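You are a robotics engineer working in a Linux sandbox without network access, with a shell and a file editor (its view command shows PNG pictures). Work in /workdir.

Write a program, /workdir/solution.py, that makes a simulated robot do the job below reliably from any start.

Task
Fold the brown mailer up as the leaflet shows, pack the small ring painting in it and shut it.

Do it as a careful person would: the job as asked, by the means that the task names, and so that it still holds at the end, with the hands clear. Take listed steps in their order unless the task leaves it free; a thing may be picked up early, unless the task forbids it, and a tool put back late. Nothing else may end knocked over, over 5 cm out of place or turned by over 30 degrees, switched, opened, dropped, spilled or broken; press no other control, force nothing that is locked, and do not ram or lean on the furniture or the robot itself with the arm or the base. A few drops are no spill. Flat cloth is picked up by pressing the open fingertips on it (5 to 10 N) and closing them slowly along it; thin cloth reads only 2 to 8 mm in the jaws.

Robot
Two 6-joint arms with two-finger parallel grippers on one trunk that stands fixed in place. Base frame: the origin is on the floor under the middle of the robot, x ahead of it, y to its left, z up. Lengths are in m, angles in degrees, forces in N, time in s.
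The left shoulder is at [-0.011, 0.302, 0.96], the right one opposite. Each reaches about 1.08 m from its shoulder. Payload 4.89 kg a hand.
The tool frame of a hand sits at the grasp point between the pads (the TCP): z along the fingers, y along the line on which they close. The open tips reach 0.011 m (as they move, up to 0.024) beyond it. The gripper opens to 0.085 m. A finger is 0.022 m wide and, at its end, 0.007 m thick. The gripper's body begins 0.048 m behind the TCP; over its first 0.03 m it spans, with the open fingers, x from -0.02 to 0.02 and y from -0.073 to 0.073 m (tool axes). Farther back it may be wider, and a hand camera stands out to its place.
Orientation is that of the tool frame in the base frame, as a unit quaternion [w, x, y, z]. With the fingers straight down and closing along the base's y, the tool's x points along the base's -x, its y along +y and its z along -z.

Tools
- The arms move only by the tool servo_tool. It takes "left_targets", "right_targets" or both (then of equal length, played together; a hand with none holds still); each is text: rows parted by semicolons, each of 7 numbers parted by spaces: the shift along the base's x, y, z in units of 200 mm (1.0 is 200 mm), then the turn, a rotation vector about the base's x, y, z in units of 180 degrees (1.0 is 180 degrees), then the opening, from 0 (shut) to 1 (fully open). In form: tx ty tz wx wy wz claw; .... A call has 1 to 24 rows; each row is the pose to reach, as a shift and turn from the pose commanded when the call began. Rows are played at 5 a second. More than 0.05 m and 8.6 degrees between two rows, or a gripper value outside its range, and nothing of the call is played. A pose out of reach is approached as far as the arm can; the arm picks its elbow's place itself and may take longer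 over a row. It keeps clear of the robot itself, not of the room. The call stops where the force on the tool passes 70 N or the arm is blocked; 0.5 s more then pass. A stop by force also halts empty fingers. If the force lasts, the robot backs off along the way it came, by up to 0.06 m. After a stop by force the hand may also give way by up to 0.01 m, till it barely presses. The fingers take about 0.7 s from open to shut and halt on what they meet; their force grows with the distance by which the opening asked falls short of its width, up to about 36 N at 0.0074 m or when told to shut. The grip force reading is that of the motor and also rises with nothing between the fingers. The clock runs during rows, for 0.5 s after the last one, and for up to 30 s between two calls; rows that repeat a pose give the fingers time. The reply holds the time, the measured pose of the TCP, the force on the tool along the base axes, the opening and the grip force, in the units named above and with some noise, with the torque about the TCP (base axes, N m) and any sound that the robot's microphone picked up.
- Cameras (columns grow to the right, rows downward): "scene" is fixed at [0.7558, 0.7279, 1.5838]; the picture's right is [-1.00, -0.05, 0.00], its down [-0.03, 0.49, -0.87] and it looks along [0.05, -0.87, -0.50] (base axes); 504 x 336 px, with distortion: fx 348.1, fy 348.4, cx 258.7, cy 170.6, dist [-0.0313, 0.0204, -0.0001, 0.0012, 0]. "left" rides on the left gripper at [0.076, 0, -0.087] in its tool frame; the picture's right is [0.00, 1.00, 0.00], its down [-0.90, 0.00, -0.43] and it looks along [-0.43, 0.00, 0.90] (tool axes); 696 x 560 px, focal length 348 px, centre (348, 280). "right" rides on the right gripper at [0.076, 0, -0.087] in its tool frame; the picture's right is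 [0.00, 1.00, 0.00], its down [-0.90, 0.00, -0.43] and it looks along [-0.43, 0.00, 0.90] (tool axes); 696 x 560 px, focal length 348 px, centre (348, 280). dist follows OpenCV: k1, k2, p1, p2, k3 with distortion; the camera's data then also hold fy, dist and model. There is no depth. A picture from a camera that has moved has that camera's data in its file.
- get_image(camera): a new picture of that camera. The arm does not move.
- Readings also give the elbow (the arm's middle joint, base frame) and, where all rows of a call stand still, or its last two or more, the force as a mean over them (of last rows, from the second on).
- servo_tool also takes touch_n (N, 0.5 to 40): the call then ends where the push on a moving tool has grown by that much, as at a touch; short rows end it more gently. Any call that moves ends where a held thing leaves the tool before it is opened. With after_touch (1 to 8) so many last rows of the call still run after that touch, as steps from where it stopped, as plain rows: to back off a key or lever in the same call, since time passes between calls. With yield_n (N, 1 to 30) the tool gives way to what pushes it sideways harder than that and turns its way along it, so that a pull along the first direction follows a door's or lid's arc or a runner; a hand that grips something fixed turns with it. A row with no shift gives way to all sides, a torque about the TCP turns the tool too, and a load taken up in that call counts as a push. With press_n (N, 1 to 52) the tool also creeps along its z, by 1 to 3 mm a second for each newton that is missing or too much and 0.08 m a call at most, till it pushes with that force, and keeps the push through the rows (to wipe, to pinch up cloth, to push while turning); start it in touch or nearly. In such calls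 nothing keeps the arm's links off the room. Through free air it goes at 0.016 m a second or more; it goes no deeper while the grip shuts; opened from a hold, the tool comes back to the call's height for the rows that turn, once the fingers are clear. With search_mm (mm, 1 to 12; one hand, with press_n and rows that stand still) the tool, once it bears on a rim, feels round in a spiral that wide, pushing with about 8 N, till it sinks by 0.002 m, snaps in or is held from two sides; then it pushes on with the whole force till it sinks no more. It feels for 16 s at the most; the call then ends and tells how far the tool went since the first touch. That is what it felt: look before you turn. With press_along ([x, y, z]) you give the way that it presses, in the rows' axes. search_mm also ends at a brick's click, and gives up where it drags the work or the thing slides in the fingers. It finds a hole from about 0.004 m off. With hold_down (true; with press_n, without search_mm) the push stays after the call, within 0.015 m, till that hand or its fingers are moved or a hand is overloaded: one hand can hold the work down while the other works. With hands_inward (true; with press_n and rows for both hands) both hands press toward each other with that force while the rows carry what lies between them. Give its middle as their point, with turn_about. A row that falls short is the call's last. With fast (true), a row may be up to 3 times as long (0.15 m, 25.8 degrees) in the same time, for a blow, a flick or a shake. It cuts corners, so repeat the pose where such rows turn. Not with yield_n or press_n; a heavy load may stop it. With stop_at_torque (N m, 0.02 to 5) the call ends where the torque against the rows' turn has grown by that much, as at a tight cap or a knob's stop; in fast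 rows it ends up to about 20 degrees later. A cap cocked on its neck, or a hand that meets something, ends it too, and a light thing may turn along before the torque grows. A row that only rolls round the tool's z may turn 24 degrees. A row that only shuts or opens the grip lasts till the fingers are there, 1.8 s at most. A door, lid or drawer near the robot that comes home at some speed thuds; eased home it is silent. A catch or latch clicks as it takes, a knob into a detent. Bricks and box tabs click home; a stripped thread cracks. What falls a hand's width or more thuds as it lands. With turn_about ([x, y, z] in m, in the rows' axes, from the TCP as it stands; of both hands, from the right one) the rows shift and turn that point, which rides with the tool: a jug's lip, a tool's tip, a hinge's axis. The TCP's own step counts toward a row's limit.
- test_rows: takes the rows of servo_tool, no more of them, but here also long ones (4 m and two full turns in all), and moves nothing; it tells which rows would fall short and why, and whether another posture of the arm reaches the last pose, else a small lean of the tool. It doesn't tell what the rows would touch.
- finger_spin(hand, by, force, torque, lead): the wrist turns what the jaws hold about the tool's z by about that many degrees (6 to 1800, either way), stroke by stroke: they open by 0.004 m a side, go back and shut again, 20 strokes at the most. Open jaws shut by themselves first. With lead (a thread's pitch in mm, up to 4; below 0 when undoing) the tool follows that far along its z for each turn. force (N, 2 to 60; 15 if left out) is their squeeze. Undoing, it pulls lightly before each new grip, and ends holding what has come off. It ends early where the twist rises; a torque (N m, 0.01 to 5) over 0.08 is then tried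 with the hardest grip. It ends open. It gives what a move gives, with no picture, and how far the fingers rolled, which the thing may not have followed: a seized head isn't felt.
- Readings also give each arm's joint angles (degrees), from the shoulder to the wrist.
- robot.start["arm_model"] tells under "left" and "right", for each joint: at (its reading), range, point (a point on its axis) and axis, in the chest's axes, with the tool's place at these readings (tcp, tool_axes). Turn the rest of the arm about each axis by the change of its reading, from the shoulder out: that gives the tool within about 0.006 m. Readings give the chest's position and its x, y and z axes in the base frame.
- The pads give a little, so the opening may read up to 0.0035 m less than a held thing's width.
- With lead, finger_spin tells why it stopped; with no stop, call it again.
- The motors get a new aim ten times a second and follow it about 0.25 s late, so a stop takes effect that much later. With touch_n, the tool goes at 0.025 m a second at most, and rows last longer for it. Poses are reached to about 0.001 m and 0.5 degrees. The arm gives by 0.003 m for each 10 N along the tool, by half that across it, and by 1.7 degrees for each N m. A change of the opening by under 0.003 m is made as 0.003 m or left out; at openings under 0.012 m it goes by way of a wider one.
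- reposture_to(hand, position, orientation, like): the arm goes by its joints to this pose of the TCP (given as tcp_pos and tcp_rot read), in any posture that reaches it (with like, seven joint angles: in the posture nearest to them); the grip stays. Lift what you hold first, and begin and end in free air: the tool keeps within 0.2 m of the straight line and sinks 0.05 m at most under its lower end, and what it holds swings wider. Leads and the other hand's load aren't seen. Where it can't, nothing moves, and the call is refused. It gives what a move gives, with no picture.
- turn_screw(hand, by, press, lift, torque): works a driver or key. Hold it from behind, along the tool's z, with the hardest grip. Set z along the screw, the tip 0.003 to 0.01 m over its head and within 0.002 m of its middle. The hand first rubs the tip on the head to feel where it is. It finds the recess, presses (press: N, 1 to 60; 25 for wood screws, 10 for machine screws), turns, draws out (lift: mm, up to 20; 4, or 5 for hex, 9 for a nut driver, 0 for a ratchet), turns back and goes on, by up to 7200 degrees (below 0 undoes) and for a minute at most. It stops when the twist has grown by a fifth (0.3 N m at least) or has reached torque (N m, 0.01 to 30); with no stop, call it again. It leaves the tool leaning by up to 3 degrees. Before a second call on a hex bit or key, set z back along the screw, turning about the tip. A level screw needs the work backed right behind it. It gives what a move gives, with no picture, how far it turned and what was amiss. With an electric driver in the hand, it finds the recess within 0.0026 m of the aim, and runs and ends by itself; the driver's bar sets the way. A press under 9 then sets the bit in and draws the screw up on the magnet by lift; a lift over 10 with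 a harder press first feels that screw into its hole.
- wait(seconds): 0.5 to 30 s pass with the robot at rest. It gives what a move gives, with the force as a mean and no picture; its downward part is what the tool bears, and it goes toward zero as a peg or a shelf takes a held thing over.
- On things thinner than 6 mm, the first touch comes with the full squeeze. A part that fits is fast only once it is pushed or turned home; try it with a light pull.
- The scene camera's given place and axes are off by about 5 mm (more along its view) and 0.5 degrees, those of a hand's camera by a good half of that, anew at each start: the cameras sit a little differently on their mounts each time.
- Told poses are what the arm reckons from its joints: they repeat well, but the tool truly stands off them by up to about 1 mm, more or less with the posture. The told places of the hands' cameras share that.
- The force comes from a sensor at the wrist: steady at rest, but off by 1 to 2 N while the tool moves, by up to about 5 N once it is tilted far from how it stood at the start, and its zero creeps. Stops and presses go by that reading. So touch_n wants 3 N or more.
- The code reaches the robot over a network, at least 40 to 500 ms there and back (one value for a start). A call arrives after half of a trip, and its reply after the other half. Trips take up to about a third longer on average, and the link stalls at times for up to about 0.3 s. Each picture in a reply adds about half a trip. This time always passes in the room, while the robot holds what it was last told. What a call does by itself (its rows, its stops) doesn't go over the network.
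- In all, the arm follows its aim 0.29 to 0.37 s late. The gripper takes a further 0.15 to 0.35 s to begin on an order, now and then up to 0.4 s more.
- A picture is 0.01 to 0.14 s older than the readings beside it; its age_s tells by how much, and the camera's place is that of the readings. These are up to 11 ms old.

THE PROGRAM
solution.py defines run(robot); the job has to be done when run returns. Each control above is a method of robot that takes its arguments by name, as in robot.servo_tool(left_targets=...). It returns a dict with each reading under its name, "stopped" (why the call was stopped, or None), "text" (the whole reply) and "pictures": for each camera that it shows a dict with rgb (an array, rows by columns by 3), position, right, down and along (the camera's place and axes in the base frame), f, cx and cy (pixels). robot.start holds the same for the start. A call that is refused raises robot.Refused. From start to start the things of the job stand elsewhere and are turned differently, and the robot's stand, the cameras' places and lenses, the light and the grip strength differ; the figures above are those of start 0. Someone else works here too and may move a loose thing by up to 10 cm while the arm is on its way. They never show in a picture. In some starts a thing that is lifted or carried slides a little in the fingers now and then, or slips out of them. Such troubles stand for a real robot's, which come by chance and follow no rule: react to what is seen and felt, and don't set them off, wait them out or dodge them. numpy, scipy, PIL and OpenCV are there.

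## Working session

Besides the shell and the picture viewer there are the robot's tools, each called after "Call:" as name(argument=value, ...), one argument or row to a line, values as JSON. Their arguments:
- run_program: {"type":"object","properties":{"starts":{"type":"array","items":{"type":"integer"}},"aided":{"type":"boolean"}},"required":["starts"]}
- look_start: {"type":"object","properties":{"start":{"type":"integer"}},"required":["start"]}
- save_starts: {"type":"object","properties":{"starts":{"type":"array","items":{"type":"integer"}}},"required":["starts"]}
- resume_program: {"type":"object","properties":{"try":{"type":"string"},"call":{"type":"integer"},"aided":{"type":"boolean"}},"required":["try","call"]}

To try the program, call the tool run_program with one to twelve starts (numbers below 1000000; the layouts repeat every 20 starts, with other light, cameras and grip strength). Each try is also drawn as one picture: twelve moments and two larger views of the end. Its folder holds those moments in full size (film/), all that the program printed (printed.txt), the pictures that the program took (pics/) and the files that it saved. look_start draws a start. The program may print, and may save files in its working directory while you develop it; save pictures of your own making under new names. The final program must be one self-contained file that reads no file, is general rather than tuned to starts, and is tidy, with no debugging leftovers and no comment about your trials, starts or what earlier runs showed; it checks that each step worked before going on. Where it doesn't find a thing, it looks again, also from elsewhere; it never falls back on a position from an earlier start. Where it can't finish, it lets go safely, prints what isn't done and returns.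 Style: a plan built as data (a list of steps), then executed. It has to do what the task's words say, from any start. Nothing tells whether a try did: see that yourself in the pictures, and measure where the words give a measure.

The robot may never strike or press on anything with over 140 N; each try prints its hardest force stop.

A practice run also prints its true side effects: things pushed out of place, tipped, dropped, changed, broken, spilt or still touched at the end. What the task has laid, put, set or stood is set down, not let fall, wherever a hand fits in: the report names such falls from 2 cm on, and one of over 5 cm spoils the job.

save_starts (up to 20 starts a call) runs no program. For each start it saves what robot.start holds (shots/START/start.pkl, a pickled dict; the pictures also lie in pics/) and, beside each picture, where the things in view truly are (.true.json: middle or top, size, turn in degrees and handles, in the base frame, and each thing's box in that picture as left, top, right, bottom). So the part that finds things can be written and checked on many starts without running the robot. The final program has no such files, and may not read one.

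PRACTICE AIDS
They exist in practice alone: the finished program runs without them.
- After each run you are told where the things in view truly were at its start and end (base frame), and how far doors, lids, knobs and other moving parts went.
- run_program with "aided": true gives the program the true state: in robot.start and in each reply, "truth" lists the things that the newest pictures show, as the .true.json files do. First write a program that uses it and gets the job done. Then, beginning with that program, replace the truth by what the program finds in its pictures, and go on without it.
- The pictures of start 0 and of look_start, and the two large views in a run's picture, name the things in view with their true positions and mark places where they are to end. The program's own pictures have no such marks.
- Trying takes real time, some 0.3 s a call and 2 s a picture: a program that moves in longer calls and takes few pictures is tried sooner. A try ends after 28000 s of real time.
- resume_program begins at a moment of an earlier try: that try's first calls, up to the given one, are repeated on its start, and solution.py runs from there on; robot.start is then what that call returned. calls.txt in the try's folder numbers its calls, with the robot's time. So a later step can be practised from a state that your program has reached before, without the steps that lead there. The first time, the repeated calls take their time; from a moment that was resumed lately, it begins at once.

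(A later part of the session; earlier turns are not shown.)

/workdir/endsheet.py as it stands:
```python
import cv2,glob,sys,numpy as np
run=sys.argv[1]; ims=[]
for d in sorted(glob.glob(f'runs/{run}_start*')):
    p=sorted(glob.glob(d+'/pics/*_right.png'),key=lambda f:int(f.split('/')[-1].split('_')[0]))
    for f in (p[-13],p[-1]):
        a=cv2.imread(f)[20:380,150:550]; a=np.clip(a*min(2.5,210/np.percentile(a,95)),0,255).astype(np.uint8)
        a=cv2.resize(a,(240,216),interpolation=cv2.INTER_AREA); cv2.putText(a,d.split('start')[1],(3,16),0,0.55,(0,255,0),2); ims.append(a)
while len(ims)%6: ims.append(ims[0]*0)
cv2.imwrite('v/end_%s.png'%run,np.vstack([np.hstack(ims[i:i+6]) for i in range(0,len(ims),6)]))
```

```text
truly, at the start (base frame, m): brown mailer middle [0.827, -0.442, 0.913], turned 135.0 degrees; small ring painting middle [1.006, -0.042, 0.967], turned -121.0 degrees; brown mailer inside top [0.824, -0.445, 0.914], turned 135.0 degrees; brown mailer right lid wing middle [0.631, -0.496, 0.913], turned to 0.0 degrees (shut 90.0, open 0.0); brown mailer right back ear middle [0.683, -0.421, 0.913], turned to -0.0 degrees (shut 90.0, open 0.0); brown mailer right inner wall middle [0.7, -0.316, 0.913], turned to 0.0 degrees (shut 90.0, open 0.0); brown mailer right wall top middle [0.721, -0.337, 0.913], turned to -0.0 degrees (shut 90.0, open 0.0); brown mailer right outer wall middle [0.742, -0.358, 0.913], turned to -0.0 degrees (shut 90.0, open 0.0); brown mailer tuck flap middle [0.646, -0.625, 0.912], turned to 0.0 degrees (shut 90.0, open 0.0); brown mailer lid middle [0.704, -0.566, 0.913], turned to 0.0 degrees (shut 90.0, open 0.0); brown mailer back wall middle [0.765, -0.505, 0.913], turned to -0.1 degrees (shut 90.0, open 0.0)
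truly, at the end (base frame, m): brown mailer left wall top middle [0.558, -0.276, 0.965], turned to 92.9 degrees (shut 90.0, open 0.0); brown mailer left outer wall middle [0.556, -0.273, 0.939], turned to 89.5 degrees (shut 90.0, open 0.0); brown mailer left lid wing middle [0.561, -0.283, 0.944], turned to 88.8 degrees (shut 90.0, open 0.0); brown mailer front wall middle [0.549, -0.385, 0.939], turned to 89.1 degrees (shut 90.0, open 0.0); brown mailer lid middle [0.603, -0.354, 0.963], turned to 90.9 degrees (shut 90.0, open 0.0); brown mailer back wall middle [0.656, -0.324, 0.939], turned to 91.3 degrees (shut 90.0, open 0.0); brown mailer right wall top middle [0.648, -0.432, 0.965], turned to 94.6 degrees (shut 90.0, open 0.0); brown mailer right inner wall middle [0.646, -0.429, 0.939], turned to 84.6 degrees (shut 90.0, open 0.0); brown mailer right outer wall middle [0.65, -0.435, 0.939], turned to 89.5 degrees (shut 90.0, open 0.0); side cupboard drawer middle [0.67, -0.513, 0.753], slid to 0.0 (shut 0.0, open 0.4)
truly, parts that move: brown mailer right lid wing turns from 90 (shut) to 0 (open) degrees: 0 at the start, 0 to 140.7 on the way, 88.8 at the end; brown mailer right back ear turns from 90 (shut) to 0 (open) degrees: -0 at the start, -7 to 143.7 on the way, 89.6 at the end; brown mailer right inner wall turns from 90 (shut) to 0 (open) degrees: 0 at the start, -0.8 to 108.2 on the way, 84.6 at the end; brown mailer right wall top turns from 90 (shut) to 0 (open) degrees: -0 at the start, -1.2 to 99.6 on the way, 94.6 at the end; brown mailer right outer wall turns from 90 (shut) to 0 (open) degrees: -0 at the start, -3.8 to 90.5 on the way, 89.5 at the end; brown mailer tuck flap turns from 90 (shut) to 0 (open) degrees: 0 at the start, -0.3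 to 121.4 on the way, 88.7 at the end; brown mailer lid turns from 90 (shut) to 0 (open) degrees: 0 at the start, -10.7 to 90.9 on the way, 90.9 at the end; brown mailer back wall turns from 90 (shut) to 0 (open) degrees: -0.1 at the start, -0.2 to 141.1 on the way, 91.3 at the end
The mailer is folded, packed and shut.

start 637: the program ran to its end; ended at 725 s after 300 calls; force stops 0; side effects: none; picture: runs/141_start637/film.png
truly, at the start (base frame, m): brown mailer middle [0.75, -0.197, 0.913], turned -142.0 degrees; small ring painting middle [0.999, 0.02, 0.967], turned 37.0 degrees; brown mailer inside top [0.753, -0.2, 0.914], turned -142.0 degrees; brown mailer right inner wall middle [0.61, -0.308, 0.913], turned to 0.0 degrees (shut 90.0, open 0.0); brown mailer right wall top middle [0.633, -0.29, 0.913], turned to -0.0 degrees (shut 90.0, open 0.0); brown mailer right outer wall middle [0.656, -0.271, 0.913], turned to -0.0 degrees (shut 90.0, open 0.0); brown mailer right back ear middle [0.712, -0.338, 0.913], turned to -0.0 degrees (shut 90.0, open 0.0); brown mailer right front ear middle [0.605, -0.202, 0.913], turned to -0.0 degrees (shut 90.0, open 0.0); brown mailer right lid wing middle [0.78, -0.398, 0.913], turned to 0.0 degrees (shut 90.0, open 0.0); brown mailer back wall middle [0.805, -0.266, 0.913], turned to -0.1 degrees (shut 90.0, open 0.0); brown mailer front wall middle [0.696, -0.128, 0.913], turned to -0.0 degrees (shut 90.0, open 0.0); brown mailer lid middle [0.859, -0.334, 0.913], turned to 0.0 degrees (shut 90.0, open 0.0); brown mailer left front ear middle [0.788, -0.056, 0.913], turned to -0.0 degrees (shut 90.0, open 0.0)
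truly, at the end (base frame, m): brown mailer middle [0.615, -0.299, 0.912], turned -74.0 degrees; small ring painting middle [0.623, -0.297, 0.922], turned 105.0 degrees; brown mailer inside top [0.619, -0.298, 0.914], turned -74.0 degrees; brown mailer left wall top middle [0.59, -0.212, 0.965], turned to 93.7 degrees (shut 90.0, open 0.0); brown mailer left front ear middle [0.557, -0.222, 0.938], turned to 89.5 degrees (shut 90.0, open 0.0); brown mailer left outer wall middle [0.589, -0.209, 0.939], turned to 89.5 degrees (shut 90.0, open 0.0); brown mailer left lid wing middle [0.591, -0.22, 0.944], turned to 88.8 degrees (shut 90.0, open 0.0); brown mailer left inner wall middle [0.591, -0.216, 0.939], turned to 85.6 degrees (shut 90.0, open 0.0); brown mailer front wall middle [0.555, -0.316, 0.939], turned to 89.2 degrees (shut 90.0, open 0.0); brown mailer lid middle [0.615, -0.299, 0.963], turned to 90.9 degrees (shut 90.0, open 0.0); brown mailer back wall middle [0.673, -0.282, 0.939], turned to 91.2 degrees (shut 90.0, open 0.0); brown mailer right lid wing middle [0.637, -0.378, 0.944], turned to 88.8 degrees (shut 90.0, open 0.0); brown mailer right wall top middle [0.64, -0.386, 0.965], turned to 91.3 degrees (shut 90.0, open 0.0); brown mailer right front ear middle [0.606, -0.395, 0.938], turned to 89.5 degrees (shut 90.0, open 0.0); brown mailer right inner wall middle [0.639, -0.382, 0.939], turned to 87.9 degrees (shut 90.0, open 0.0); brown mailer right outer wall middle [0.641, -0.389, 0.939], turned to 89.5 degrees (shut 90.0, open 0.0)
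truly, parts that move: brown mailer right inner wall turns from 90 (shut) to 0 (open) degrees: 0 at the start, -0.9 to 109.1 on the way, 87.9 at the end; brown mailer right wall top turns from 90 (shut) to 0 (open) degrees: -0 at the start, -1.2 to 99.5 on the way, 91.3 at the end; brown mailer right outer wall turns from 90 (shut) to 0 (open) degrees: -0 at the start, -3.8 to 90.5 on the way, 89.5 at the end; brown mailer right back ear turns from 90 (shut) to 0 (open) degrees: -0 at the start, -6.1 to 140.5 on the way, 89.6 at the end; brown mailer right front ear turns from 90 (shut) to 0 (open) degrees: -0 at the start, -6.4 to 139.8 on the way, 89.5 at the end; brown mailer right lid wing turns from 90 (shut) to 0 (open) degrees: 0 at the start, 0 to 142.7 on the way, 88.8 at the end; brown mailer back wall turns from 90 (shut) to 0 (open) degrees: -0.1 at the start, -0.5 to 140.3 on the way, 91.2 at the end; brown mailer front wall turns from 90 (shut) to 0 (open) degrees: -0 at the start, -0.1 to 140.4 on the way, 89.2 at the end
The mailer is folded, packed and shut.

start 639: the program ran to its end; ended at 931 s after 329 calls; force stops 0; side effects: none; picture: runs/141_start639/film.png
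truly, at the start (base frame, m): brown mailer middle [0.69, -0.338, 0.913], turned -82.0 degrees; small ring painting middle [0.946, -0.097, 0.967], turned -18.0 degrees; brown mailer inside top [0.694, -0.338, 0.914], turned -82.0 degrees; brown mailer front wall middle [0.603, -0.35, 0.913], turned to -0.0 degrees (shut 90.0, open 0.0); brown mailer right front ear middle [0.62, -0.466, 0.913], turned to -0.0 degrees (shut 90.0, open 0.0); brown mailer left front ear middle [0.588, -0.234, 0.913], turned to -0.0 degrees (shut 90.0, open 0.0); brown mailer left inner wall middle [0.665, -0.161, 0.913], turned to 0.0 degrees (shut 90.0, open 0.0); brown mailer left wall top middle [0.669, -0.19, 0.913], turned to -0.0 degrees (shut 90.0, open 0.0); brown mailer right outer wall middle [0.706, -0.457, 0.913], turned to -0.0 degrees (shut 90.0, open 0.0); brown mailer left outer wall middle [0.674, -0.219, 0.913], turned to -0.0 degrees (shut 90.0, open 0.0); brown mailer right wall top middle [0.711, -0.487, 0.913], turned to -0.0 degrees (shut 90.0, open 0.0); brown mailer right inner wall middle [0.715, -0.516, 0.913], turned to 0.0 degrees (shut 90.0, open 0.0); brown mailer back wall middle [0.777, -0.326, 0.913], turned to -0.1 degrees (shut 90.0, open 0.0); brown mailer left back ear middle [0.76, -0.21, 0.913], turned to -0.0 degrees (shut 90.0, open 0.0); brown mailer right back ear middle [0.792, -0.442, 0.913], turned to -0.0 degrees (shut 90.0, open 0.0)
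truly, at the end (base frame, m): brown mailer middle [0.586, -0.324, 0.912], turned -74.0 degrees; small ring painting middle [0.597, -0.322, 0.922], turned -74.0 degrees; brown mailer inside top [0.59, -0.323, 0.914], turned -74.0 degrees; brown mailer left wall top middle [0.561, -0.237, 0.965], turned to 93.4 degrees (shut 90.0, open 0.0); brown mailer left front ear middle [0.528, -0.247, 0.938], turned to 89.5 degrees (shut 90.0, open 0.0); brown mailer left outer wall middle [0.56, -0.234, 0.939], turned to 89.5 degrees (shut 90.0, open 0.0); brown mailer left lid wing middle [0.563, -0.245, 0.944], turned to 88.8 degrees (shut 90.0, open 0.0); brown mailer left inner wall middle [0.562, -0.241, 0.939], turned to 85.9 degrees (shut 90.0, open 0.0); brown mailer front wall middle [0.527, -0.341, 0.939], turned to 89.1 degrees (shut 90.0, open 0.0); brown mailer tuck flap middle [0.53, -0.34, 0.938], turned to 88.6 degrees (shut 90.0, open 0.0); brown mailer lid middle [0.587, -0.324, 0.963], turned to 90.9 degrees (shut 90.0, open 0.0); brown mailer back wall middle [0.645, -0.307, 0.939], turned to 91.3 degrees (shut 90.0, open 0.0); brown mailer right wall top middle [0.611, -0.41, 0.965], turned to 92.5 degrees (shut 90.0, open 0.0); brown mailer right inner wall middle [0.61, -0.407, 0.939], turned to 86.7 degrees (shut 90.0, open 0.0); brown mailer right outer wall middle [0.612, -0.413, 0.939], turned to 89.5 degrees (shut 90.0, open 0.0); brown mailer right back ear middle [0.644, -0.401, 0.937], turned to 89.5 degrees (shut 90.0, open 0.0)
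truly, parts that move: brown mailer front wall turns from 90 (shut) to 0 (open) degrees: -0 at the start, -0.2 to 140.3 on the way, 89.1 at the end; brown mailer right front ear turns from 90 (shut) to 0 (open) degrees: -0 at the start, -6.2 to 140.1 on the way, 89.5 at the end; brown mailer left front ear turns from 90 (shut) to 0 (open) degrees: -0 at the start, -8.4 to 140.6 on the way, 89.5 at the end; brown mailer left inner wall turns from 90 (shut) to 0 (open) degrees: 0 at the start, 0 to 107.5 on the way, 85.9 at the end; brown mailer left wall top turns from 90 (shut) to 0 (open) degrees: -0 at the start, -0 to 99.7 on the way, 93.4 at the end; brown mailer right outer wall turns from 90 (shut) to 0 (open) degrees: -0 at the start, -4 to 90.5 on the way, 89.5 at the end; brown mailer left outer wall turns from 90 (shut) to 0 (open) degrees: -0 at the start, -2 to 90.5 on the way, 89.5 at the end; brown mailer right wall top turns from 90 (shut) to 0 (open) degrees: -0 at the start, -1.2 to 99.6 on the way, 92.5 at the end
The mailer is folded, packed and shut.

start 621: the program ran to its end; ended at 746 s after 322 calls; force stops 0; side effects: none; picture: runs/141_start621/film.png
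truly, at the start (base frame, m): brown mailer middle [0.75, -0.334, 0.913], turned -161.0 degrees; small ring painting middle [0.91, -0.098, 0.967], turned -101.0 degrees; brown mailer inside top [0.752, -0.338, 0.914], turned -161.0 degrees; brown mailer right inner wall middle [0.581, -0.393, 0.913], turned to 0.0 degrees (shut 90.0, open 0.0); brown mailer right wall top middle [0.609, -0.384, 0.913], turned to -0.0 degrees (shut 90.0, open 0.0); brown mailer right back ear middle [0.669, -0.455, 0.913], turned to -0.0 degrees (shut 90.0, open 0.0); brown mailer right outer wall middle [0.637, -0.374, 0.913], turned to -0.0 degrees (shut 90.0, open 0.0); brown mailer right front ear middle [0.611, -0.291, 0.913], turned to -0.0 degrees (shut 90.0, open 0.0); brown mailer right lid wing middle [0.713, -0.534, 0.913], turned to 0.0 degrees (shut 90.0, open 0.0); brown mailer back wall middle [0.78, -0.417, 0.913], turned to -0.1 degrees (shut 90.0, open 0.0)
truly, at the end (base frame, m): brown mailer middle [0.573, -0.327, 0.912], turned -73.0 degrees; small ring painting middle [0.585, -0.326, 0.922], turned -75.0 degrees; brown mailer inside top [0.576, -0.326, 0.914], turned -73.0 degrees; brown mailer left wall top middle [0.546, -0.241, 0.965], turned to 92.7 degrees (shut 90.0, open 0.0); brown mailer left front ear middle [0.513, -0.251, 0.938], turned to 89.5 degrees (shut 90.0, open 0.0); brown mailer left outer wall middle [0.545, -0.237, 0.939], turned to 89.5 degrees (shut 90.0, open 0.0); brown mailer left inner wall middle [0.547, -0.244, 0.939], turned to 86.5 degrees (shut 90.0, open 0.0); brown mailer left lid wing middle [0.548, -0.248, 0.944], turned to 88.8 degrees (shut 90.0, open 0.0); brown mailer lid middle [0.573, -0.327, 0.963], turned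 to 90.8 degrees (shut 90.0, open 0.0); brown mailer front wall middle [0.513, -0.345, 0.939], turned to 89.1 degrees (shut 90.0, open 0.0); brown mailer tuck flap middle [0.516, -0.344, 0.938], turned to 88.7 degrees (shut 90.0, open 0.0); brown mailer back wall middle [0.631, -0.309, 0.939], turned to 91.4 degrees (shut 90.0, open 0.0); brown mailer right lid wing middle [0.596, -0.406, 0.944], turned to 88.8 degrees (shut 90.0, open 0.0); brown mailer right wall top middle [0.599, -0.413, 0.965], turned to 93.5 degrees (shut 90.0, open 0.0); brown mailer right front ear middle [0.566, -0.423, 0.938], turned to 89.5 degrees (shut 90.0, open 0.0); brown mailer right inner wall middle [0.598, -0.41, 0.939], turned to 85.8 degrees (shut 90.0, open 0.0)
truly, parts that move: brown mailer right inner wall turns from 90 (shut) to 0 (open) degrees: 0 at the start, -0.9 to 108.6 on the way, 85.8 at the end; brown mailer right wall top turns from 90 (shut) to 0 (open) degrees: -0 at the start, -1.3 to 99.5 on the way, 93.5 at the end; brown mailer right back ear turns from 90 (shut) to 0 (open) degrees: -0 at the start, -8.6 to 141.6 on the way, 89.6 at the end; brown mailer right outer wall turns from 90 (shut) to 0 (open) degrees: -0 at the start, -3.6 to 90.5 on the way, 89.5 at the end; brown mailer right front ear turns from 90 (shut) to 0 (open) degrees: -0 at the start, -6.6 to 137.5 on the way, 89.5 at the end; brown mailer right lid wing turns from 90 (shut) to 0 (open) degrees: 0 at the start, 0 to 141.5 on the way, 88.8 at the end; brown mailer back wall turns from 90 (shut) to 0 (open) degrees: -0.1 at the start, -0.2 to 141.5 on the way, 91.4 at the end; brown mailer lid turns from 90 (shut) to 0 (open) degrees: 0 at the start, -10 to 90.8 on the way, 90.8 at the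 end
The mailer is folded, packed and shut.

start 632: the program ran to its end; ended at 779 s after 325 calls; force stops 0; side effects: none; picture: runs/141_start632/film.png
truly, at the start (base frame, m): brown mailer middle [0.741, -0.333, 0.913], turned -137.0 degrees; small ring painting middle [0.89, -0.108, 0.967], turned 119.0 degrees; brown mailer inside top [0.744, -0.336, 0.914], turned -137.0 degrees; brown mailer right inner wall middle [0.61, -0.456, 0.913], turned to 0.0 degrees (shut 90.0, open 0.0); brown mailer right front ear middle [0.596, -0.35, 0.913], turned to -0.0 degrees (shut 90.0, open 0.0); brown mailer right wall top middle [0.632, -0.436, 0.913], turned to -0.0 degrees (shut 90.0, open 0.0); brown mailer right outer wall middle [0.654, -0.415, 0.913], turned to -0.0 degrees (shut 90.0, open 0.0); brown mailer right back ear middle [0.715, -0.477, 0.913], turned to -0.0 degrees (shut 90.0, open 0.0); brown mailer front wall middle [0.681, -0.269, 0.913], turned to -0.0 degrees (shut 90.0, open 0.0); brown mailer back wall middle [0.801, -0.398, 0.913], turned to -0.1 degrees (shut 90.0, open 0.0); brown mailer right lid wing middle [0.787, -0.531, 0.913], turned to 0.0 degrees (shut 90.0, open 0.0); brown mailer left front ear middle [0.768, -0.19, 0.913], turned to -0.0 degrees (shut 90.0, open 0.0); brown mailer lid middle [0.86, -0.461, 0.913], turned to 0.0 degrees (shut 90.0, open 0.0); brown mailer left outer wall middle [0.829, -0.251, 0.913], turned to -0.0 degrees (shut 90.0, open 0.0)
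truly, at the end (base frame, m): brown mailer middle [0.548, -0.358, 0.912], turned -75.0 degrees; small ring painting middle [0.56, -0.356, 0.922], turned 104.0 degrees; brown mailer inside top [0.552, -0.357, 0.914], turned -75.0 degrees; brown mailer left wall top middle [0.525, -0.271, 0.965], turned to 93.7 degrees (shut 90.0, open 0.0); brown mailer left front ear middle [0.491, -0.28, 0.938], turned to 89.5 degrees (shut 90.0, open 0.0); brown mailer left outer wall middle [0.524, -0.268, 0.939], turned to 89.5 degrees (shut 90.0, open 0.0); brown mailer left lid wing middle [0.526, -0.279, 0.944], turned to 88.8 degrees (shut 90.0, open 0.0); brown mailer left inner wall middle [0.526, -0.274, 0.939], turned to 85.5 degrees (shut 90.0, open 0.0); brown mailer left back ear middle [0.557, -0.262, 0.937], turned to 89.6 degrees (shut 90.0, open 0.0); brown mailer front wall middle [0.489, -0.374, 0.939], turned to 89.1 degrees (shut 90.0, open 0.0); brown mailer lid middle [0.549, -0.358, 0.963], turned to 90.8 degrees (shut 90.0, open 0.0); brown mailer back wall middle [0.607, -0.342, 0.939], turned to 91.4 degrees (shut 90.0, open 0.0); brown mailer right wall top middle [0.572, -0.445, 0.965], turned to 93.0 degrees (shut 90.0, open 0.0); brown mailer right front ear middle [0.539, -0.454, 0.938], turned to 89.5 degrees (shut 90.0, open 0.0); brown mailer right inner wall middle [0.571, -0.441, 0.939], turned to 86.2 degrees (shut 90.0, open 0.0); brown mailer right outer wall middle [0.573, -0.448, 0.939], turned to 89.5 degrees (shut 90.0, open 0.0)
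truly, parts that move: brown mailer right inner wall turns from 90 (shut) to 0 (open) degrees: 0 at the start, -1.2 to 109.4 on the way, 86.2 at the end; brown mailer right front ear turns from 90 (shut) to 0 (open) degrees: -0 at the start, -4.3 to 139.9 on the way, 89.5 at the end; brown mailer right wall top turns from 90 (shut) to 0 (open) degrees: -0 at the start, -1.6 to 99.6 on the way, 93 at the end; brown mailer right outer wall turns from 90 (shut) to 0 (open) degrees: -0 at the start, -4.2 to 90.5 on the way, 89.5 at the end; brown mailer right back ear turns from 90 (shut) to 0 (open) degrees: -0 at the start, -4.8 to 140.7 on the way, 89.6 at the end; brown mailer front wall turns from 90 (shut) to 0 (open) degrees: -0 at the start, -0.3 to 139.2 on the way, 89.1 at the end; brown mailer back wall turns from 90 (shut) to 0 (open) degrees: -0.1 at the start, -0.3 to 139.4 on the way, 91.4 at the end; brown mailer right lid wing turns from 90 (shut) to 0 (open) degrees: 0 at the start, 0 to 144.7 on the way, 88.8 at the end
The mailer is folded, packed and shut.

start 623: the program ran to its end; ended at 806 s after 320 calls; force stops 0; side effects: none; picture: runs/141_start623/film.png
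truly, at the start (base frame, m): brown mailer middle [0.665, -0.326, 0.913], turned -149.0 degrees; small ring painting middle [0.948, -0.052, 0.967], turned 179.0 degrees; brown mailer inside top [0.667, -0.33, 0.914], turned -149.0 degrees; brown mailer right inner wall middle [0.511, -0.418, 0.913], turned to 0.0 degrees (shut 90.0, open 0.0); brown mailer right wall top middle [0.536, -0.403, 0.913], turned to -0.0 degrees (shut 90.0, open 0.0); brown mailer right outer wall middle [0.562, -0.388, 0.913], turned to -0.0 degrees (shut 90.0, open 0.0); brown mailer right back ear middle [0.609, -0.461, 0.913], turned to -0.0 degrees (shut 90.0, open 0.0); brown mailer right front ear middle [0.52, -0.312, 0.913], turned to -0.0 degrees (shut 90.0, open 0.0); brown mailer right lid wing middle [0.668, -0.53, 0.913], turned to 0.0 degrees (shut 90.0, open 0.0); brown mailer back wall middle [0.71, -0.402, 0.913], turned to -0.1 degrees (shut 90.0, open 0.0); brown mailer front wall middle [0.62, -0.251, 0.913], turned to -0.0 degrees (shut 90.0, open 0.0); grey wiping cloth middle [0.412, -0.763, 0.912], its own corners [[0.206, -0.78, 0.912], [0.42, -0.963, 0.912], [0.608, -0.75, 0.912], [0.394, -0.567, 0.912]], 100% lying open; brown mailer lid middle [0.754, -0.476, 0.913], turned to 0.0 degrees (shut 90.0, open 0.0); side cupboard drawer middle [0.6, -0.513, 0.753], slid to 0.0 (shut 0.0, open 0.4); brown mailer tuck flap middle [0.797, -0.547, 0.912], turned to 0.0 degrees (shut 90.0, open 0.0)
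truly, at the end (base frame, m): brown mailer left wall top middle [0.582, -0.215, 0.965], turned to 91.8 degrees (shut 90.0, open 0.0); brown mailer left outer wall middle [0.581, -0.212, 0.939], turned to 89.5 degrees (shut 90.0, open 0.0); brown mailer left lid wing middle [0.583, -0.223, 0.944], turned to 88.8 degrees (shut 90.0, open 0.0); brown mailer front wall middle [0.549, -0.32, 0.939], turned to 89.1 degrees (shut 90.0, open 0.0); brown mailer lid middle [0.609, -0.302, 0.963], turned to 90.9 degrees (shut 90.0, open 0.0); brown mailer back wall middle [0.666, -0.284, 0.939], turned to 91.3 degrees (shut 90.0, open 0.0); brown mailer right wall top middle [0.635, -0.388, 0.965], turned to 93.8 degrees (shut 90.0, open 0.0); brown mailer right inner wall middle [0.633, -0.384, 0.939], turned to 85.4 degrees (shut 90.0, open 0.0); brown mailer right outer wall middle [0.635, -0.391, 0.939], turned to 89.5 degrees (shut 90.0, open 0.0); picture holder middle [0.948, -0.052, 0.928], turned 179.0 degrees
truly, parts that move: brown mailer right inner wall turns from 90 (shut) to 0 (open) degrees: 0 at the start, -1 to 108.5 on the way, 85.4 at the end; brown mailer right wall top turns from 90 (shut) to 0 (open) degrees: -0 at the start, -1.4 to 99.5 on the way, 93.8 at the end; brown mailer right outer wall turns from 90 (shut) to 0 (open) degrees: -0 at the start, -4.1 to 90.5 on the way, 89.5 at the end; brown mailer right back ear turns from 90 (shut) to 0 (open) degrees: -0 at the start, -6.2 to 140.1 on the way, 89.6 at the end; brown mailer right front ear turns from 90 (shut) to 0 (open) degrees: -0 at the start, -6.1 to 140.3 on the way, 89.5 at the end; brown mailer right lid wing turns from 90 (shut) to 0 (open) degrees: 0 at the start, 0 to 141.6 on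 the way, 88.8 at the end; brown mailer back wall turns from 90 (shut) to 0 (open) degrees: -0.1 at the start, -0.1 to 140.5 on the way, 91.3 at the end; brown mailer front wall turns from 90 (shut) to 0 (open) degrees: -0 at the start, -0.2 to 140.4 on the way, 89.1 at the end
The mailer is folded, packed and shut.
```

```bash
cd /workdir && cat src/[1-9]*.py | cmp - solution.py && echo same_as_src; ls -d runs/141*; cmp solution.py runs/141_start620/solution.py && echo same_as_run; cp solution.py bak/solution_141.py; python3 endsheet.py 141; wc -l solution.py
```

```text
same_as_src
runs/141_start620
runs/141_start621
runs/141_start623
runs/141_start626
runs/141_start627
runs/141_start629
runs/141_start630
runs/141_start632
runs/141_start637
runs/141_start639
runs/141_start649
runs/141_start669
same_as_run
2048 solution.py
```

View /workdir/v/end_141.png

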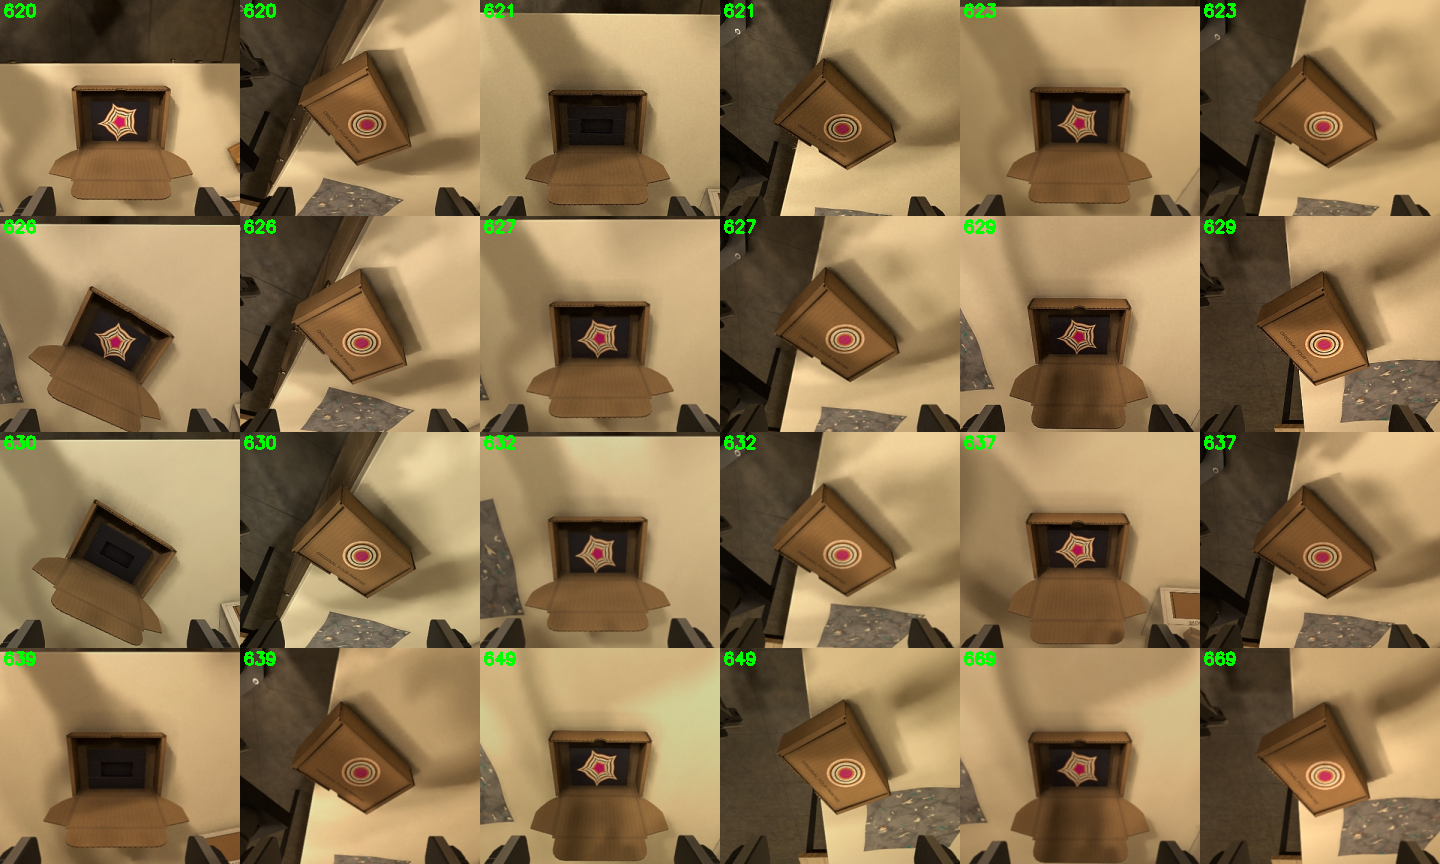

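```bash
cd /workdir && cat endsheet.py; for d in runs/141_start*; do echo "== $d"; cat $d/printed.txt | tail -n 6; done; ls runs/141_start629; wc -l src/*
```

```text
import cv2,glob,sys,numpy as np
run=sys.argv[1]; ims=[]
for d in sorted(glob.glob(f'runs/{run}_start*')):
    p=sorted(glob.glob(d+'/pics/*_right.png'),key=lambda f:int(f.split('/')[-1].split('_')[0]))
    for f in (p[-13],p[-1]):
        a=cv2.imread(f)[20:380,150:550]; a=np.clip(a*min(2.5,210/np.percentile(a,95)),0,255).astype(np.uint8)
        a=cv2.resize(a,(240,216),interpolation=cv2.INTER_AREA); cv2.putText(a,d.split('start')[1],(3,16),0,0.55,(0,255,0),2); ims.append(a)
while len(ims)%6: ims.append(ims[0]*0)
cv2.imwrite('v/end_%s.png'%run,np.vstack([np.hstack(ims[i:i+6]) for i in range(0,len(ims),6)]))
== runs/141_start620
The mailer is folded, packed and shut.
== runs/141_start621
The mailer is folded, packed and shut.
== runs/141_start623
The mailer is folded, packed and shut.
== runs/141_start626
The mailer is folded, packed and shut.
== runs/141_start627
draw the blank to the counter's edge: it has not worked
The mailer is folded, packed and shut.
== runs/141_start629
roll the first side wall over and lock it: it has not worked
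The mailer is folded, packed and shut.
== runs/141_start630
The mailer is folded, packed and shut.
== runs/141_start632
The mailer is folded, packed and shut.
== runs/141_start637
The mailer is folded, packed and shut.
== runs/141_start639
The mailer is folded, packed and shut.
== runs/141_start649
The mailer is folded, packed and shut.
== runs/141_start669
roll the first side wall over and lock it: the inner wall did not go down into the box
The mailer is folded, packed and shut.
calls.txt
film
film.png
pics
printed.txt
solution.py
  104 src/10_geo.py
  385 src/20_rig.py
   96 src/30_model.py
  437 src/40_sight.py
  198 src/50_poses.py
  106 src/60_job.py
  317 src/70_moving.py
  293 src/80_skills.py
  112 src/90_plan.py
 2048 total
```

```bash
cd /workdir && ls v | grep -i -E "leaf|leaflet" | head; cat src/90_plan.py
```

```text
leaf.png


# ---------------------------------------------------------------- checks

def surveyed(job, _):
    return "painting" in job.room.things


def overhanging(job, _):
    job.look()
    return job.height_felt and job.edge.to_local(job.box.to_base(BLANK_MIDDLE))[1] < WORK_DEPTH + 30


def creased(job, folds):
    """The picture shows these panels at about these angles."""
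    job.look(folds)
    return all(abs(job.folds.get(name, 0) - angle) < 20 for name, angle in folds.items())


def locked(job, folds):
    """The wall's tabs have clicked into the floor, and the picture shows the box so."""
    job.look(folds)
    return folds.keys() <= job.locked.keys()


def painting_inside(job, _):
    state = find_packed(job.look(), job.box)
    if state:
        job.note_painting(state)
    return state is not None


def painting_flat(job, _):
    return painting_inside(job, _) and job.painting["lean"] < 45


def lid_down(job, folds):
    """From above a lid that stands ajar looks shut, so the camera also looks across it from behind."""
    if not creased(job, folds):
        return False
    view = job.view_of(job.box.at(0, 0, WALL), job.box.yaw - job.edge.yaw + 135, 380, (42, 54))
    shut, ajar = (MAILER.mask(view, state_of(job.box, {**job.folds, "lid": lid})) for lid in (88, 80))
    strip = ajar > cv2.dilate(shut, np.ones((3, 3), np.uint8))
    return card_evidence(view, job.edge)[strip].sum() <= 0.4 * strip.sum()


# ---------------------------------------------------------------- the plan

# The mailer is brought to the step's `station`; `folds` are the angles that its panels have once the step is done.
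Step = namedtuple("Step", "name station action arguments check folds", defaults=({},))

PLAN = [
    Step("find the mailer and the painting", None, survey, (), surveyed),
    Step("draw the blank to the counter's edge", None, drag_blank, (), overhanging),
    Step("fold the front wall up", folding_station, fold_wall, ("front",), creased, {"front": 82.0}),
    Step("fold the back wall up", folding_station, fold_wall, ("back",), creased, {"back": 80.0}),
    Step("fold the first two ears in", folding_station, fold_ears, (1,), creased, ears(1)),
    Step("fold the other two ears in", turned_station, fold_ears, (-1,), creased, ears(-1)),
    Step("roll the first side wall over and lock it", turned_station, roll_side, (-1,), locked, side_wall(-1)),
    Step("roll the other side wall over and lock it", folding_station, roll_side, (1,), locked, side_wall(1)),
    Step("stand the painting in the box", packing_station, stand_painting, (), painting_inside),
    Step("lay the painting flat", None, lay_painting, (), painting_flat),
    Step("fold one wing of the lid in", closing_station, fold_wing, (1,), creased, {("wing", 1): 84.0}),
    Step("fold the other wing in", closing_station, fold_wing, (-1,), creased, {("wing", -1): 84.0}),
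    Step("fold the flap", closing_station, fold_flap, (), creased, {"flap": 55.0}),
    Step("shut the lid", closing_station, shut_lid, (), lid_down, {"lid": 90.0, "flap": 90.0}),
]
TRIES = 5


def withdraw(job):
    """The hands that are at work set down what they carry, let go and draw back; the left one clears the view."""
    for hand in (job.left, job.right):
        if hand.busy:
            hand.pose = hand.measured(hand.pose[2])
            if len(hand.load):
                hand.touch(moved(hand.pose, -0.25 * UP), 5)
                hand.load = hand.load[:0]
            hand.grip(min(FULL_OPEN, hand.width + 20))
            hand.play(densify(hand.pose, [backed(hand.pose, 80)]))
            hand.busy = False
    if job.edge and job.edge.to_local(job.left.pose[0])[1] > 0:
        job.left.go_home()


def carry_out(job, step):
    """Do the step and see that it worked, trying again if it did not; tell whether it is done."""
    for attempt in range(TRIES):
        job.wary = attempt == 0
        try:
            withdraw(job)
            if attempt and step.check(job, step.folds):
                return True
            if step.station:
                bring(job, step.station(job))
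            step.action(job, *step.arguments)
            if step.check(job, step.folds):
                return True
            print(f"{step.name}: it has not worked")
        except (Trouble, ValueError, job.robot.Refused) as trouble:
            print(f"{step.name}: {trouble}")
    return False


def run(robot):
    job = Job(robot)
    for number, step in enumerate(PLAN):
        if not carry_out(job, step):
            withdraw(job)
            print("Not done: " + "; ".join(left.name for left in PLAN[number:]))
            return
    print("The mailer is folded, packed and shut.")
```

```bash
cd /workdir && cat src/80_skills.py
```

```text
# ---------------------------------------------------------------- folding, packing and shutting

OVERHANG_DEPTH = 16.0   # mm from the counter's edge to the middle of a painting that is to be pinched there
LONGEST_PUSH = 110.0    # mm that a painting is pushed between two looks


class Pick(namedtuple("Pick", "hand tilt grip room awkwardness poses", defaults=((),))):
    """A way to take the painting and, by its `poses`, to stand it in the box."""

    def merit(self):
        return worth(self.room) / 3 - self.awkwardness


class Push(namedtuple("Push", "merit hand poses swept")):
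    """A way to push the painting; `swept` are points that it and the fingertips pass."""

    def room_beside(self, card):
        return min(AMPLE_ROOM, self.hand.gap_to(card, self.poses) / 3, gap_between(self.swept, 12.0, card) / 3)


def fold_wall(job, wall):
    """The left hand takes the wall by its ear, bends it well past upright and eases it back."""
    hand, box, start = job.left, job.box, job.folds.get(wall, 0.0)
    take_hold(job, hand, ear_pinch(box, wall, start), 36, 70)
    hand.move(*[ear_pinch(box, wall, angle) for angle in np.linspace(start, WALL_OVERFOLD, 20)[1:]])
    hand.dwell()
    hand.move(*[ear_pinch(box, wall, angle) for angle in np.linspace(WALL_OVERFOLD, 90, 9)[1:]])
    hand.grip(25)
    hand.move(backed(hand.pose, 60), moved(backed(hand.pose, 60), 0.05 * box.u))


def hold_floor(job, side):
    box = job.box
    press_floor(job, lambda height: floor_hold(box, side, height), 20)


def leave_floor(job):
    hand = job.right
    hand.rise(15)
    hand.move(hand.first_free(moved(hand.pose, MM * height * UP) for height in range(130, 99, -5)))


def fold_ears(job, side):
    """The right hand holds the floor down; the left one sweeps both ears of this side into the box."""
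    hand, box = job.left, job.box
    outward = MM * side * box.u
    hold_floor(job, side)
    for end in (1, -1):
        start = ear_push(box, side, end, 0, gap=16)
        arc = [ear_push(box, side, end, angle) for angle in np.linspace(0, EAR_OVERFOLD, 14)]
        hand.travel(moved(start, 60 * outward))
        hand.move(start, *arc)
        hand.dwell()
        hand.move(moved(arc[-1], 125 * outward))
    hand.move(moved(hand.pose, 50 * outward))
    leave_floor(job)


def hold_walls(job, side):
    """Walls that lean outward would lift their ears into the side wall's way.

    So the left hand draws the walls upright by the near ears, and the right hand clamps the far ones.
    """
    hand, clamp = job.left, opened(ear_clamp(job.box, -side), 46)
    above, ready, *draw = ear_draw(job.box, side)
    job.right.travel(backed(clamp, 75))
    hand.travel(above)
    close_in(job, job.right, clamp, 75)
    hand.approach(ready)
    for pose in draw:
        hand.move(pose, shift=0.006, settle=1)
    shut_on(job.right, CARD)
    hand.move(moved(hand.pose, 0.06 * UP))


def lock_side(job, side):
    """From above it, squeeze the double wall and press its tabs into the floor; tell whether they click home."""
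    hand, box = job.left, job.box
    hand.sounds = ""
    for shift in (0, 2, 4):
        sunk, *squeezing = side_squeeze(box, side, shift)
        hand.move(sunk, shift=0.008)
        hand.move(*squeezing, settle=5)
        if hand.width < 16:
            break
    else:
        raise Trouble("the inner wall did not go down into the box")
    hand.grip(30)
    hand.move(side_pose(box, side, 105, 70, 90, 30), side_pose(box, side, 87, 66, 90), settle=3)
    hand.touch(side_pose(box, side, 87, 50, 90), 5)
    hand.press(22)
    hand.rise(30)
    return "click" in hand.sounds


def roll_side(job, side):
    """The left hand raises the side wall, rolls it over the ears and locks it."""
    hand, box = job.left, job.box
    first = not job.locked
    (hold_walls if first else hold_floor)(job, side)
    ready, *raising = side_raise(box, side, 100 if job.folds.get(("outer", side), 0) < 15 else 50)
    hand.travel(ready, settle=3)
    hand.move(*raising)
    hand.move(*side_roll(box, side, range(0, 61, 6)))
    hand.move(*side_roll(box, side, range(66, 91, 6)))
    for _ in range(3):
        if lock_side(job, side):
            job.locked |= side_wall(side)
            break
        hand.move(side_pose(box, side, 100, 75, 90, 50), settle=5)
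    hand.move(side_pose(box, side, 230, 100, 70))
    if first:
        let_go(job.right, 30, 90)
    else:
        leave_floor(job)


def painting_picks(job):
    """The ways to take the painting, the handiest first. A grip that is askew would turn the holder."""
    middle, axes = painting_pose(job.painting)
    ups = [up for up in (axes[:, 1], -axes[:, 1]) if up[2] > -0.5]
    skews = range(-24, 25, 4) if job.painting["lean"] > 45 else [0]
    picks = []
    for hand, tilt, along, up, skew in itertools.product((job.right, job.left), range(20, 81, 10),
                                                         (axes[:, 0], -axes[:, 0]), ups, skews):
        grip = painting_grip(middle, turning(up, skew) @ along, up, tilt, min(FULL_OPEN, 50 + 1.5 * abs(skew)))
        fingers = finger_balls(grip[2])
        room = min(AMPLE_ROOM, hand.room_at(closing_in(grip, 70) + [moved(grip, 0.06 * UP)]),
                   job.room.gap_to_counter(grip[0] + MM * fingers[:, :3] @ grip[1].T, fingers[:, 3]))
        if room > 1:
            picks.append(Pick(hand, tilt, grip, room, skew ** 2 / 12 + abs(tilt - 40) / 8 + 2 * (hand is job.left)))
    return sorted(picks, key=Pick.merit, reverse=True)


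def best_pick(job, picks, box):
    """The best of these ways with the box at this place: the arm has to pass its lid and to reach into it."""
    card, laying, best = box.to_base(card_points(job.folds)), laying_side(job, box)[0], None
    for pick, side in itertools.product(picks, (1, -1)):
        if best and best.merit() >= pick.merit():
            break
        hand, poses = pick.hand, standing_poses(box, side, pick.tilt)
        room = min(pick.room, laying, hand.room_at(poses + [backed(poses[-1], 90)], hand.other.home_joints),
                   hand.gap_to(card, [backed(pick.grip, 70), pick.grip]) / 3)
        swing = np.abs(hand.arm.solve(poses[0]) - hand.arm.solve(pick.grip)).max() if room > 0 else 0
        option = pick._replace(room=room, awkwardness=pick.awkwardness + swing / 15, poses=poses)
        best = max(best or option, option, key=Pick.merit)
    return best


def painting_pushes(job):
    """The ways to push the lying painting toward the edge by one of its sides."""
    edge, rim = job.edge, PAINTING.rim(job.painting)[0]
    along, depth, _ = edge.to_local(painting_pose(job.painting)[0])
    for quarter, pitch, hand, camera in itertools.product(range(4), (90, 75, 60, 45), (job.right, job.left), (1, -1)):
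        way = heading(job.painting["yaw"] + 90 * quarter)
        length = min(LONGEST_PUSH, (depth - OVERHANG_DEPTH) / max(-way @ edge.v, 0.01))
        axes = tool_axes(dipping(heading(bearing(edge.at(along, depth) - hand.arm.base)), pitch), camera * way)
        behind = PAINTING_SIZE[quarter % 2] / 2 + PAD_HALF_WIDTH + 10 * max(0.0, -axes[:, 2] @ way)
        low = 6 + 7 * cosd(pitch)
        tips = np.array([edge.at(along, depth, height) + MM * (ahead - behind) * way for ahead, height in
                         ((-20, 90), (-20, low), (length, low), (length - 10, low), (length - 10, 120))])
        poses = [tip_pose(tip, axes, 40.0 if pitch == 90 else 0.0) for tip in tips]
        room, there = min(AMPLE_ROOM, hand.room_at(poses)), rim + MM * length * way
        gaps = job.ground.gap(tips[1:2]) - poses[1][2] / 2, job.ground.gap(there)
        if room > 1:
            yield Push(worth(room) - 80 * way @ edge.v + pitch / 2 + 4 * np.minimum(gaps, 20).sum(),
                       hand, poses, np.vstack([rim, there, tips]))


def needed_pushes(job):
    """The good pushes, the best first, for a painting that lies flat and does not overhang yet."""
    if job.painting["lean"] > 45 or job.edge.to_local(painting_pose(job.painting)[0])[1] < OVERHANG_DEPTH + 6:
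        return []
    pushes = sorted(painting_pushes(job), key=lambda push: -push.merit)
    return [push for push in pushes if push.merit > pushes[0].merit - 60]


def push_painting(job, push):
    """Lying flat, the painting is too wide for the fingers, so they push it on till it overhangs the edge."""
    del job.room.things["painting"]
    above, behind, end, *away = push.poses
    push.hand.travel(above)
    push.hand.approach(behind)
    push.hand.move(end, shift=0.012)
    push.hand.move(*away)
    job.left.go_home()


def laying_side(job, box):
    """The room, and the side that the right hand's camera is best turned away from, to lay the painting down."""
    return max((min(FULL_ROOM, job.right.room_at(laying_poses(box, side) + painting_descent(box, side)[::3])), side)
               for side in (1, -1))


def stand_painting(job):
    """Take the painting from its holder, or from where it has slipped to, and stand it against the front wall."""
    job.look_for_painting()
    for _ in range(7):
        pushes = needed_pushes(job)
        if not pushes:
            break
        free = [push for push in pushes if push.room_beside(job.room.things["mailer"]) > 2]
        if free:
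            push_painting(job, free[0])
        else:
            del job.stations["packing"]
            job.look()
            bring(job, packing_station(job))
        job.look_for_painting()
    box, picks = job.box, painting_picks(job)
    if not picks or best_pick(job, picks, box).room < 1:
        del job.stations["packing"]
        raise Trouble("the painting cannot be brought to the box where that stands")
    hand, _, grip, _, _, (over, low, down) = best_pick(job, picks, box)
    take_hold(job, hand, grip, grip[2], 70, "painting")
    hand.other.go_home()
    rim = (job.room.things.pop("painting") - grip[0]) @ grip[1] / MM
    hand.load = np.c_[rim, np.full(len(rim), 5.0)]
    hand.move(moved(hand.pose, 0.03 * UP), shift=0.01)
    hand.move(moved(hand.pose, 0.03 * UP))
    hand.travel(over)
    hand.move(low)
    hand.touch(down, 3)
    hand.load = hand.load[:0]
    job.note_painting(leaning_painting(box))
    let_go(hand, 34, 90)
    job.left.go_home()


def lay_painting(job):
    """Lay the leaning painting flat on the box's floor."""
    if job.painting["lean"] < 45:
        return
    hand, box = job.right, job.box
    side = laying_side(job, box)[1]
    middle, axes = painting_pose(job.painting)
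    _, *carry, down = laying_poses(box, side)
    take_hold(job, hand, painting_grip(middle, side * box.u, axes[:, 1], 0), 40, 70, "painting")
    hand.move(*carry, shift=0.02)
    hand.touch(down, 3)
    if hand.width < PAINTING_THICKNESS / 2:
        raise Trouble("the painting has slipped from the fingers")
    for pose in painting_descent(box, side):
        hand.move(pose, settle=1)
    clear = moved(hand.pose, -0.006 * box.v)
    hand.move(clear, moved(clear, 0.12 * UP))


def fold_wing(job, side):
    """One hand holds the lid while the other sweeps this wing in."""
    box = job.box
    holder, pusher = (job.left, job.right) if side > 0 else (job.right, job.left)
    start = wing_push(box, side, 0, gap=12)
    beside = moved(start, 0.045 * side * box.u)
    pusher.travel(moved(beside, -0.07 * box.v))
    take_hold(job, holder, lid_hold(box, side), 40, 80)
    pusher.move(beside, start, *[wing_push(box, side, angle) for angle in np.linspace(0, WING_OVERFOLD, 14)])
    pusher.dwell()
    out = wing_push(box, side, 75, gap=25)
    pusher.move(wing_push(box, side, 110), wing_push(box, side, 75), out, moved(out, 0.06 * side * box.u))
    let_go(holder, 40, 80)
    job.left.move(moved(job.left.pose, -0.1 * job.edge.v))


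def fold_flap(job):
    """The left hand holds the tray while the right one bends the flap over the lid's edge."""
    hand, box, start = job.right, job.box, job.folds.get("flap", 0.0)
    hand.travel(backed(opened(flap_pinch(box, 0, start), 36), 70))
    take_hold(job, job.left, tray_hold(box), 24, 60)
    take_hold(job, hand, flap_pinch(box, 0, start), 36, 70)
    hand.move(*[flap_pinch(box, -18 * min(1, 1.5 * part), start + (104 - start) * part)
                for part in np.arange(1, 15) / 14], settle=6)
    hand.move(flap_pinch(box, -9, 80), flap_pinch(box, 0, 58))
    let_go(hand, 30, 60)
    let_go(job.left, 24, 60)
    job.left.move(moved(job.left.pose, -0.1 * box.u))


def shut_lid(job):
    """Tuck the flap in behind the front wall and press the lid home."""
    hand, box, start = job.right, job.box, job.folds.get("lid", 0.0)
    ready, first, *rest = lid_tuck(box, start) if start < 60 else [lid_press(box, lid) for lid in (45, 62)]
    hand.travel(ready, settle=1)
    job.confirm()
    hand.approach(first)
    for pose in rest:
        hand.move(pose, shift=0.012, settle=1)
    hand.touch(moved(lid_press(box, 90), -0.004 * UP), 8)
    hand.press(15)
    hand.rise(8)
    hand.move(moved(hand.pose, 0.08 * UP))
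```

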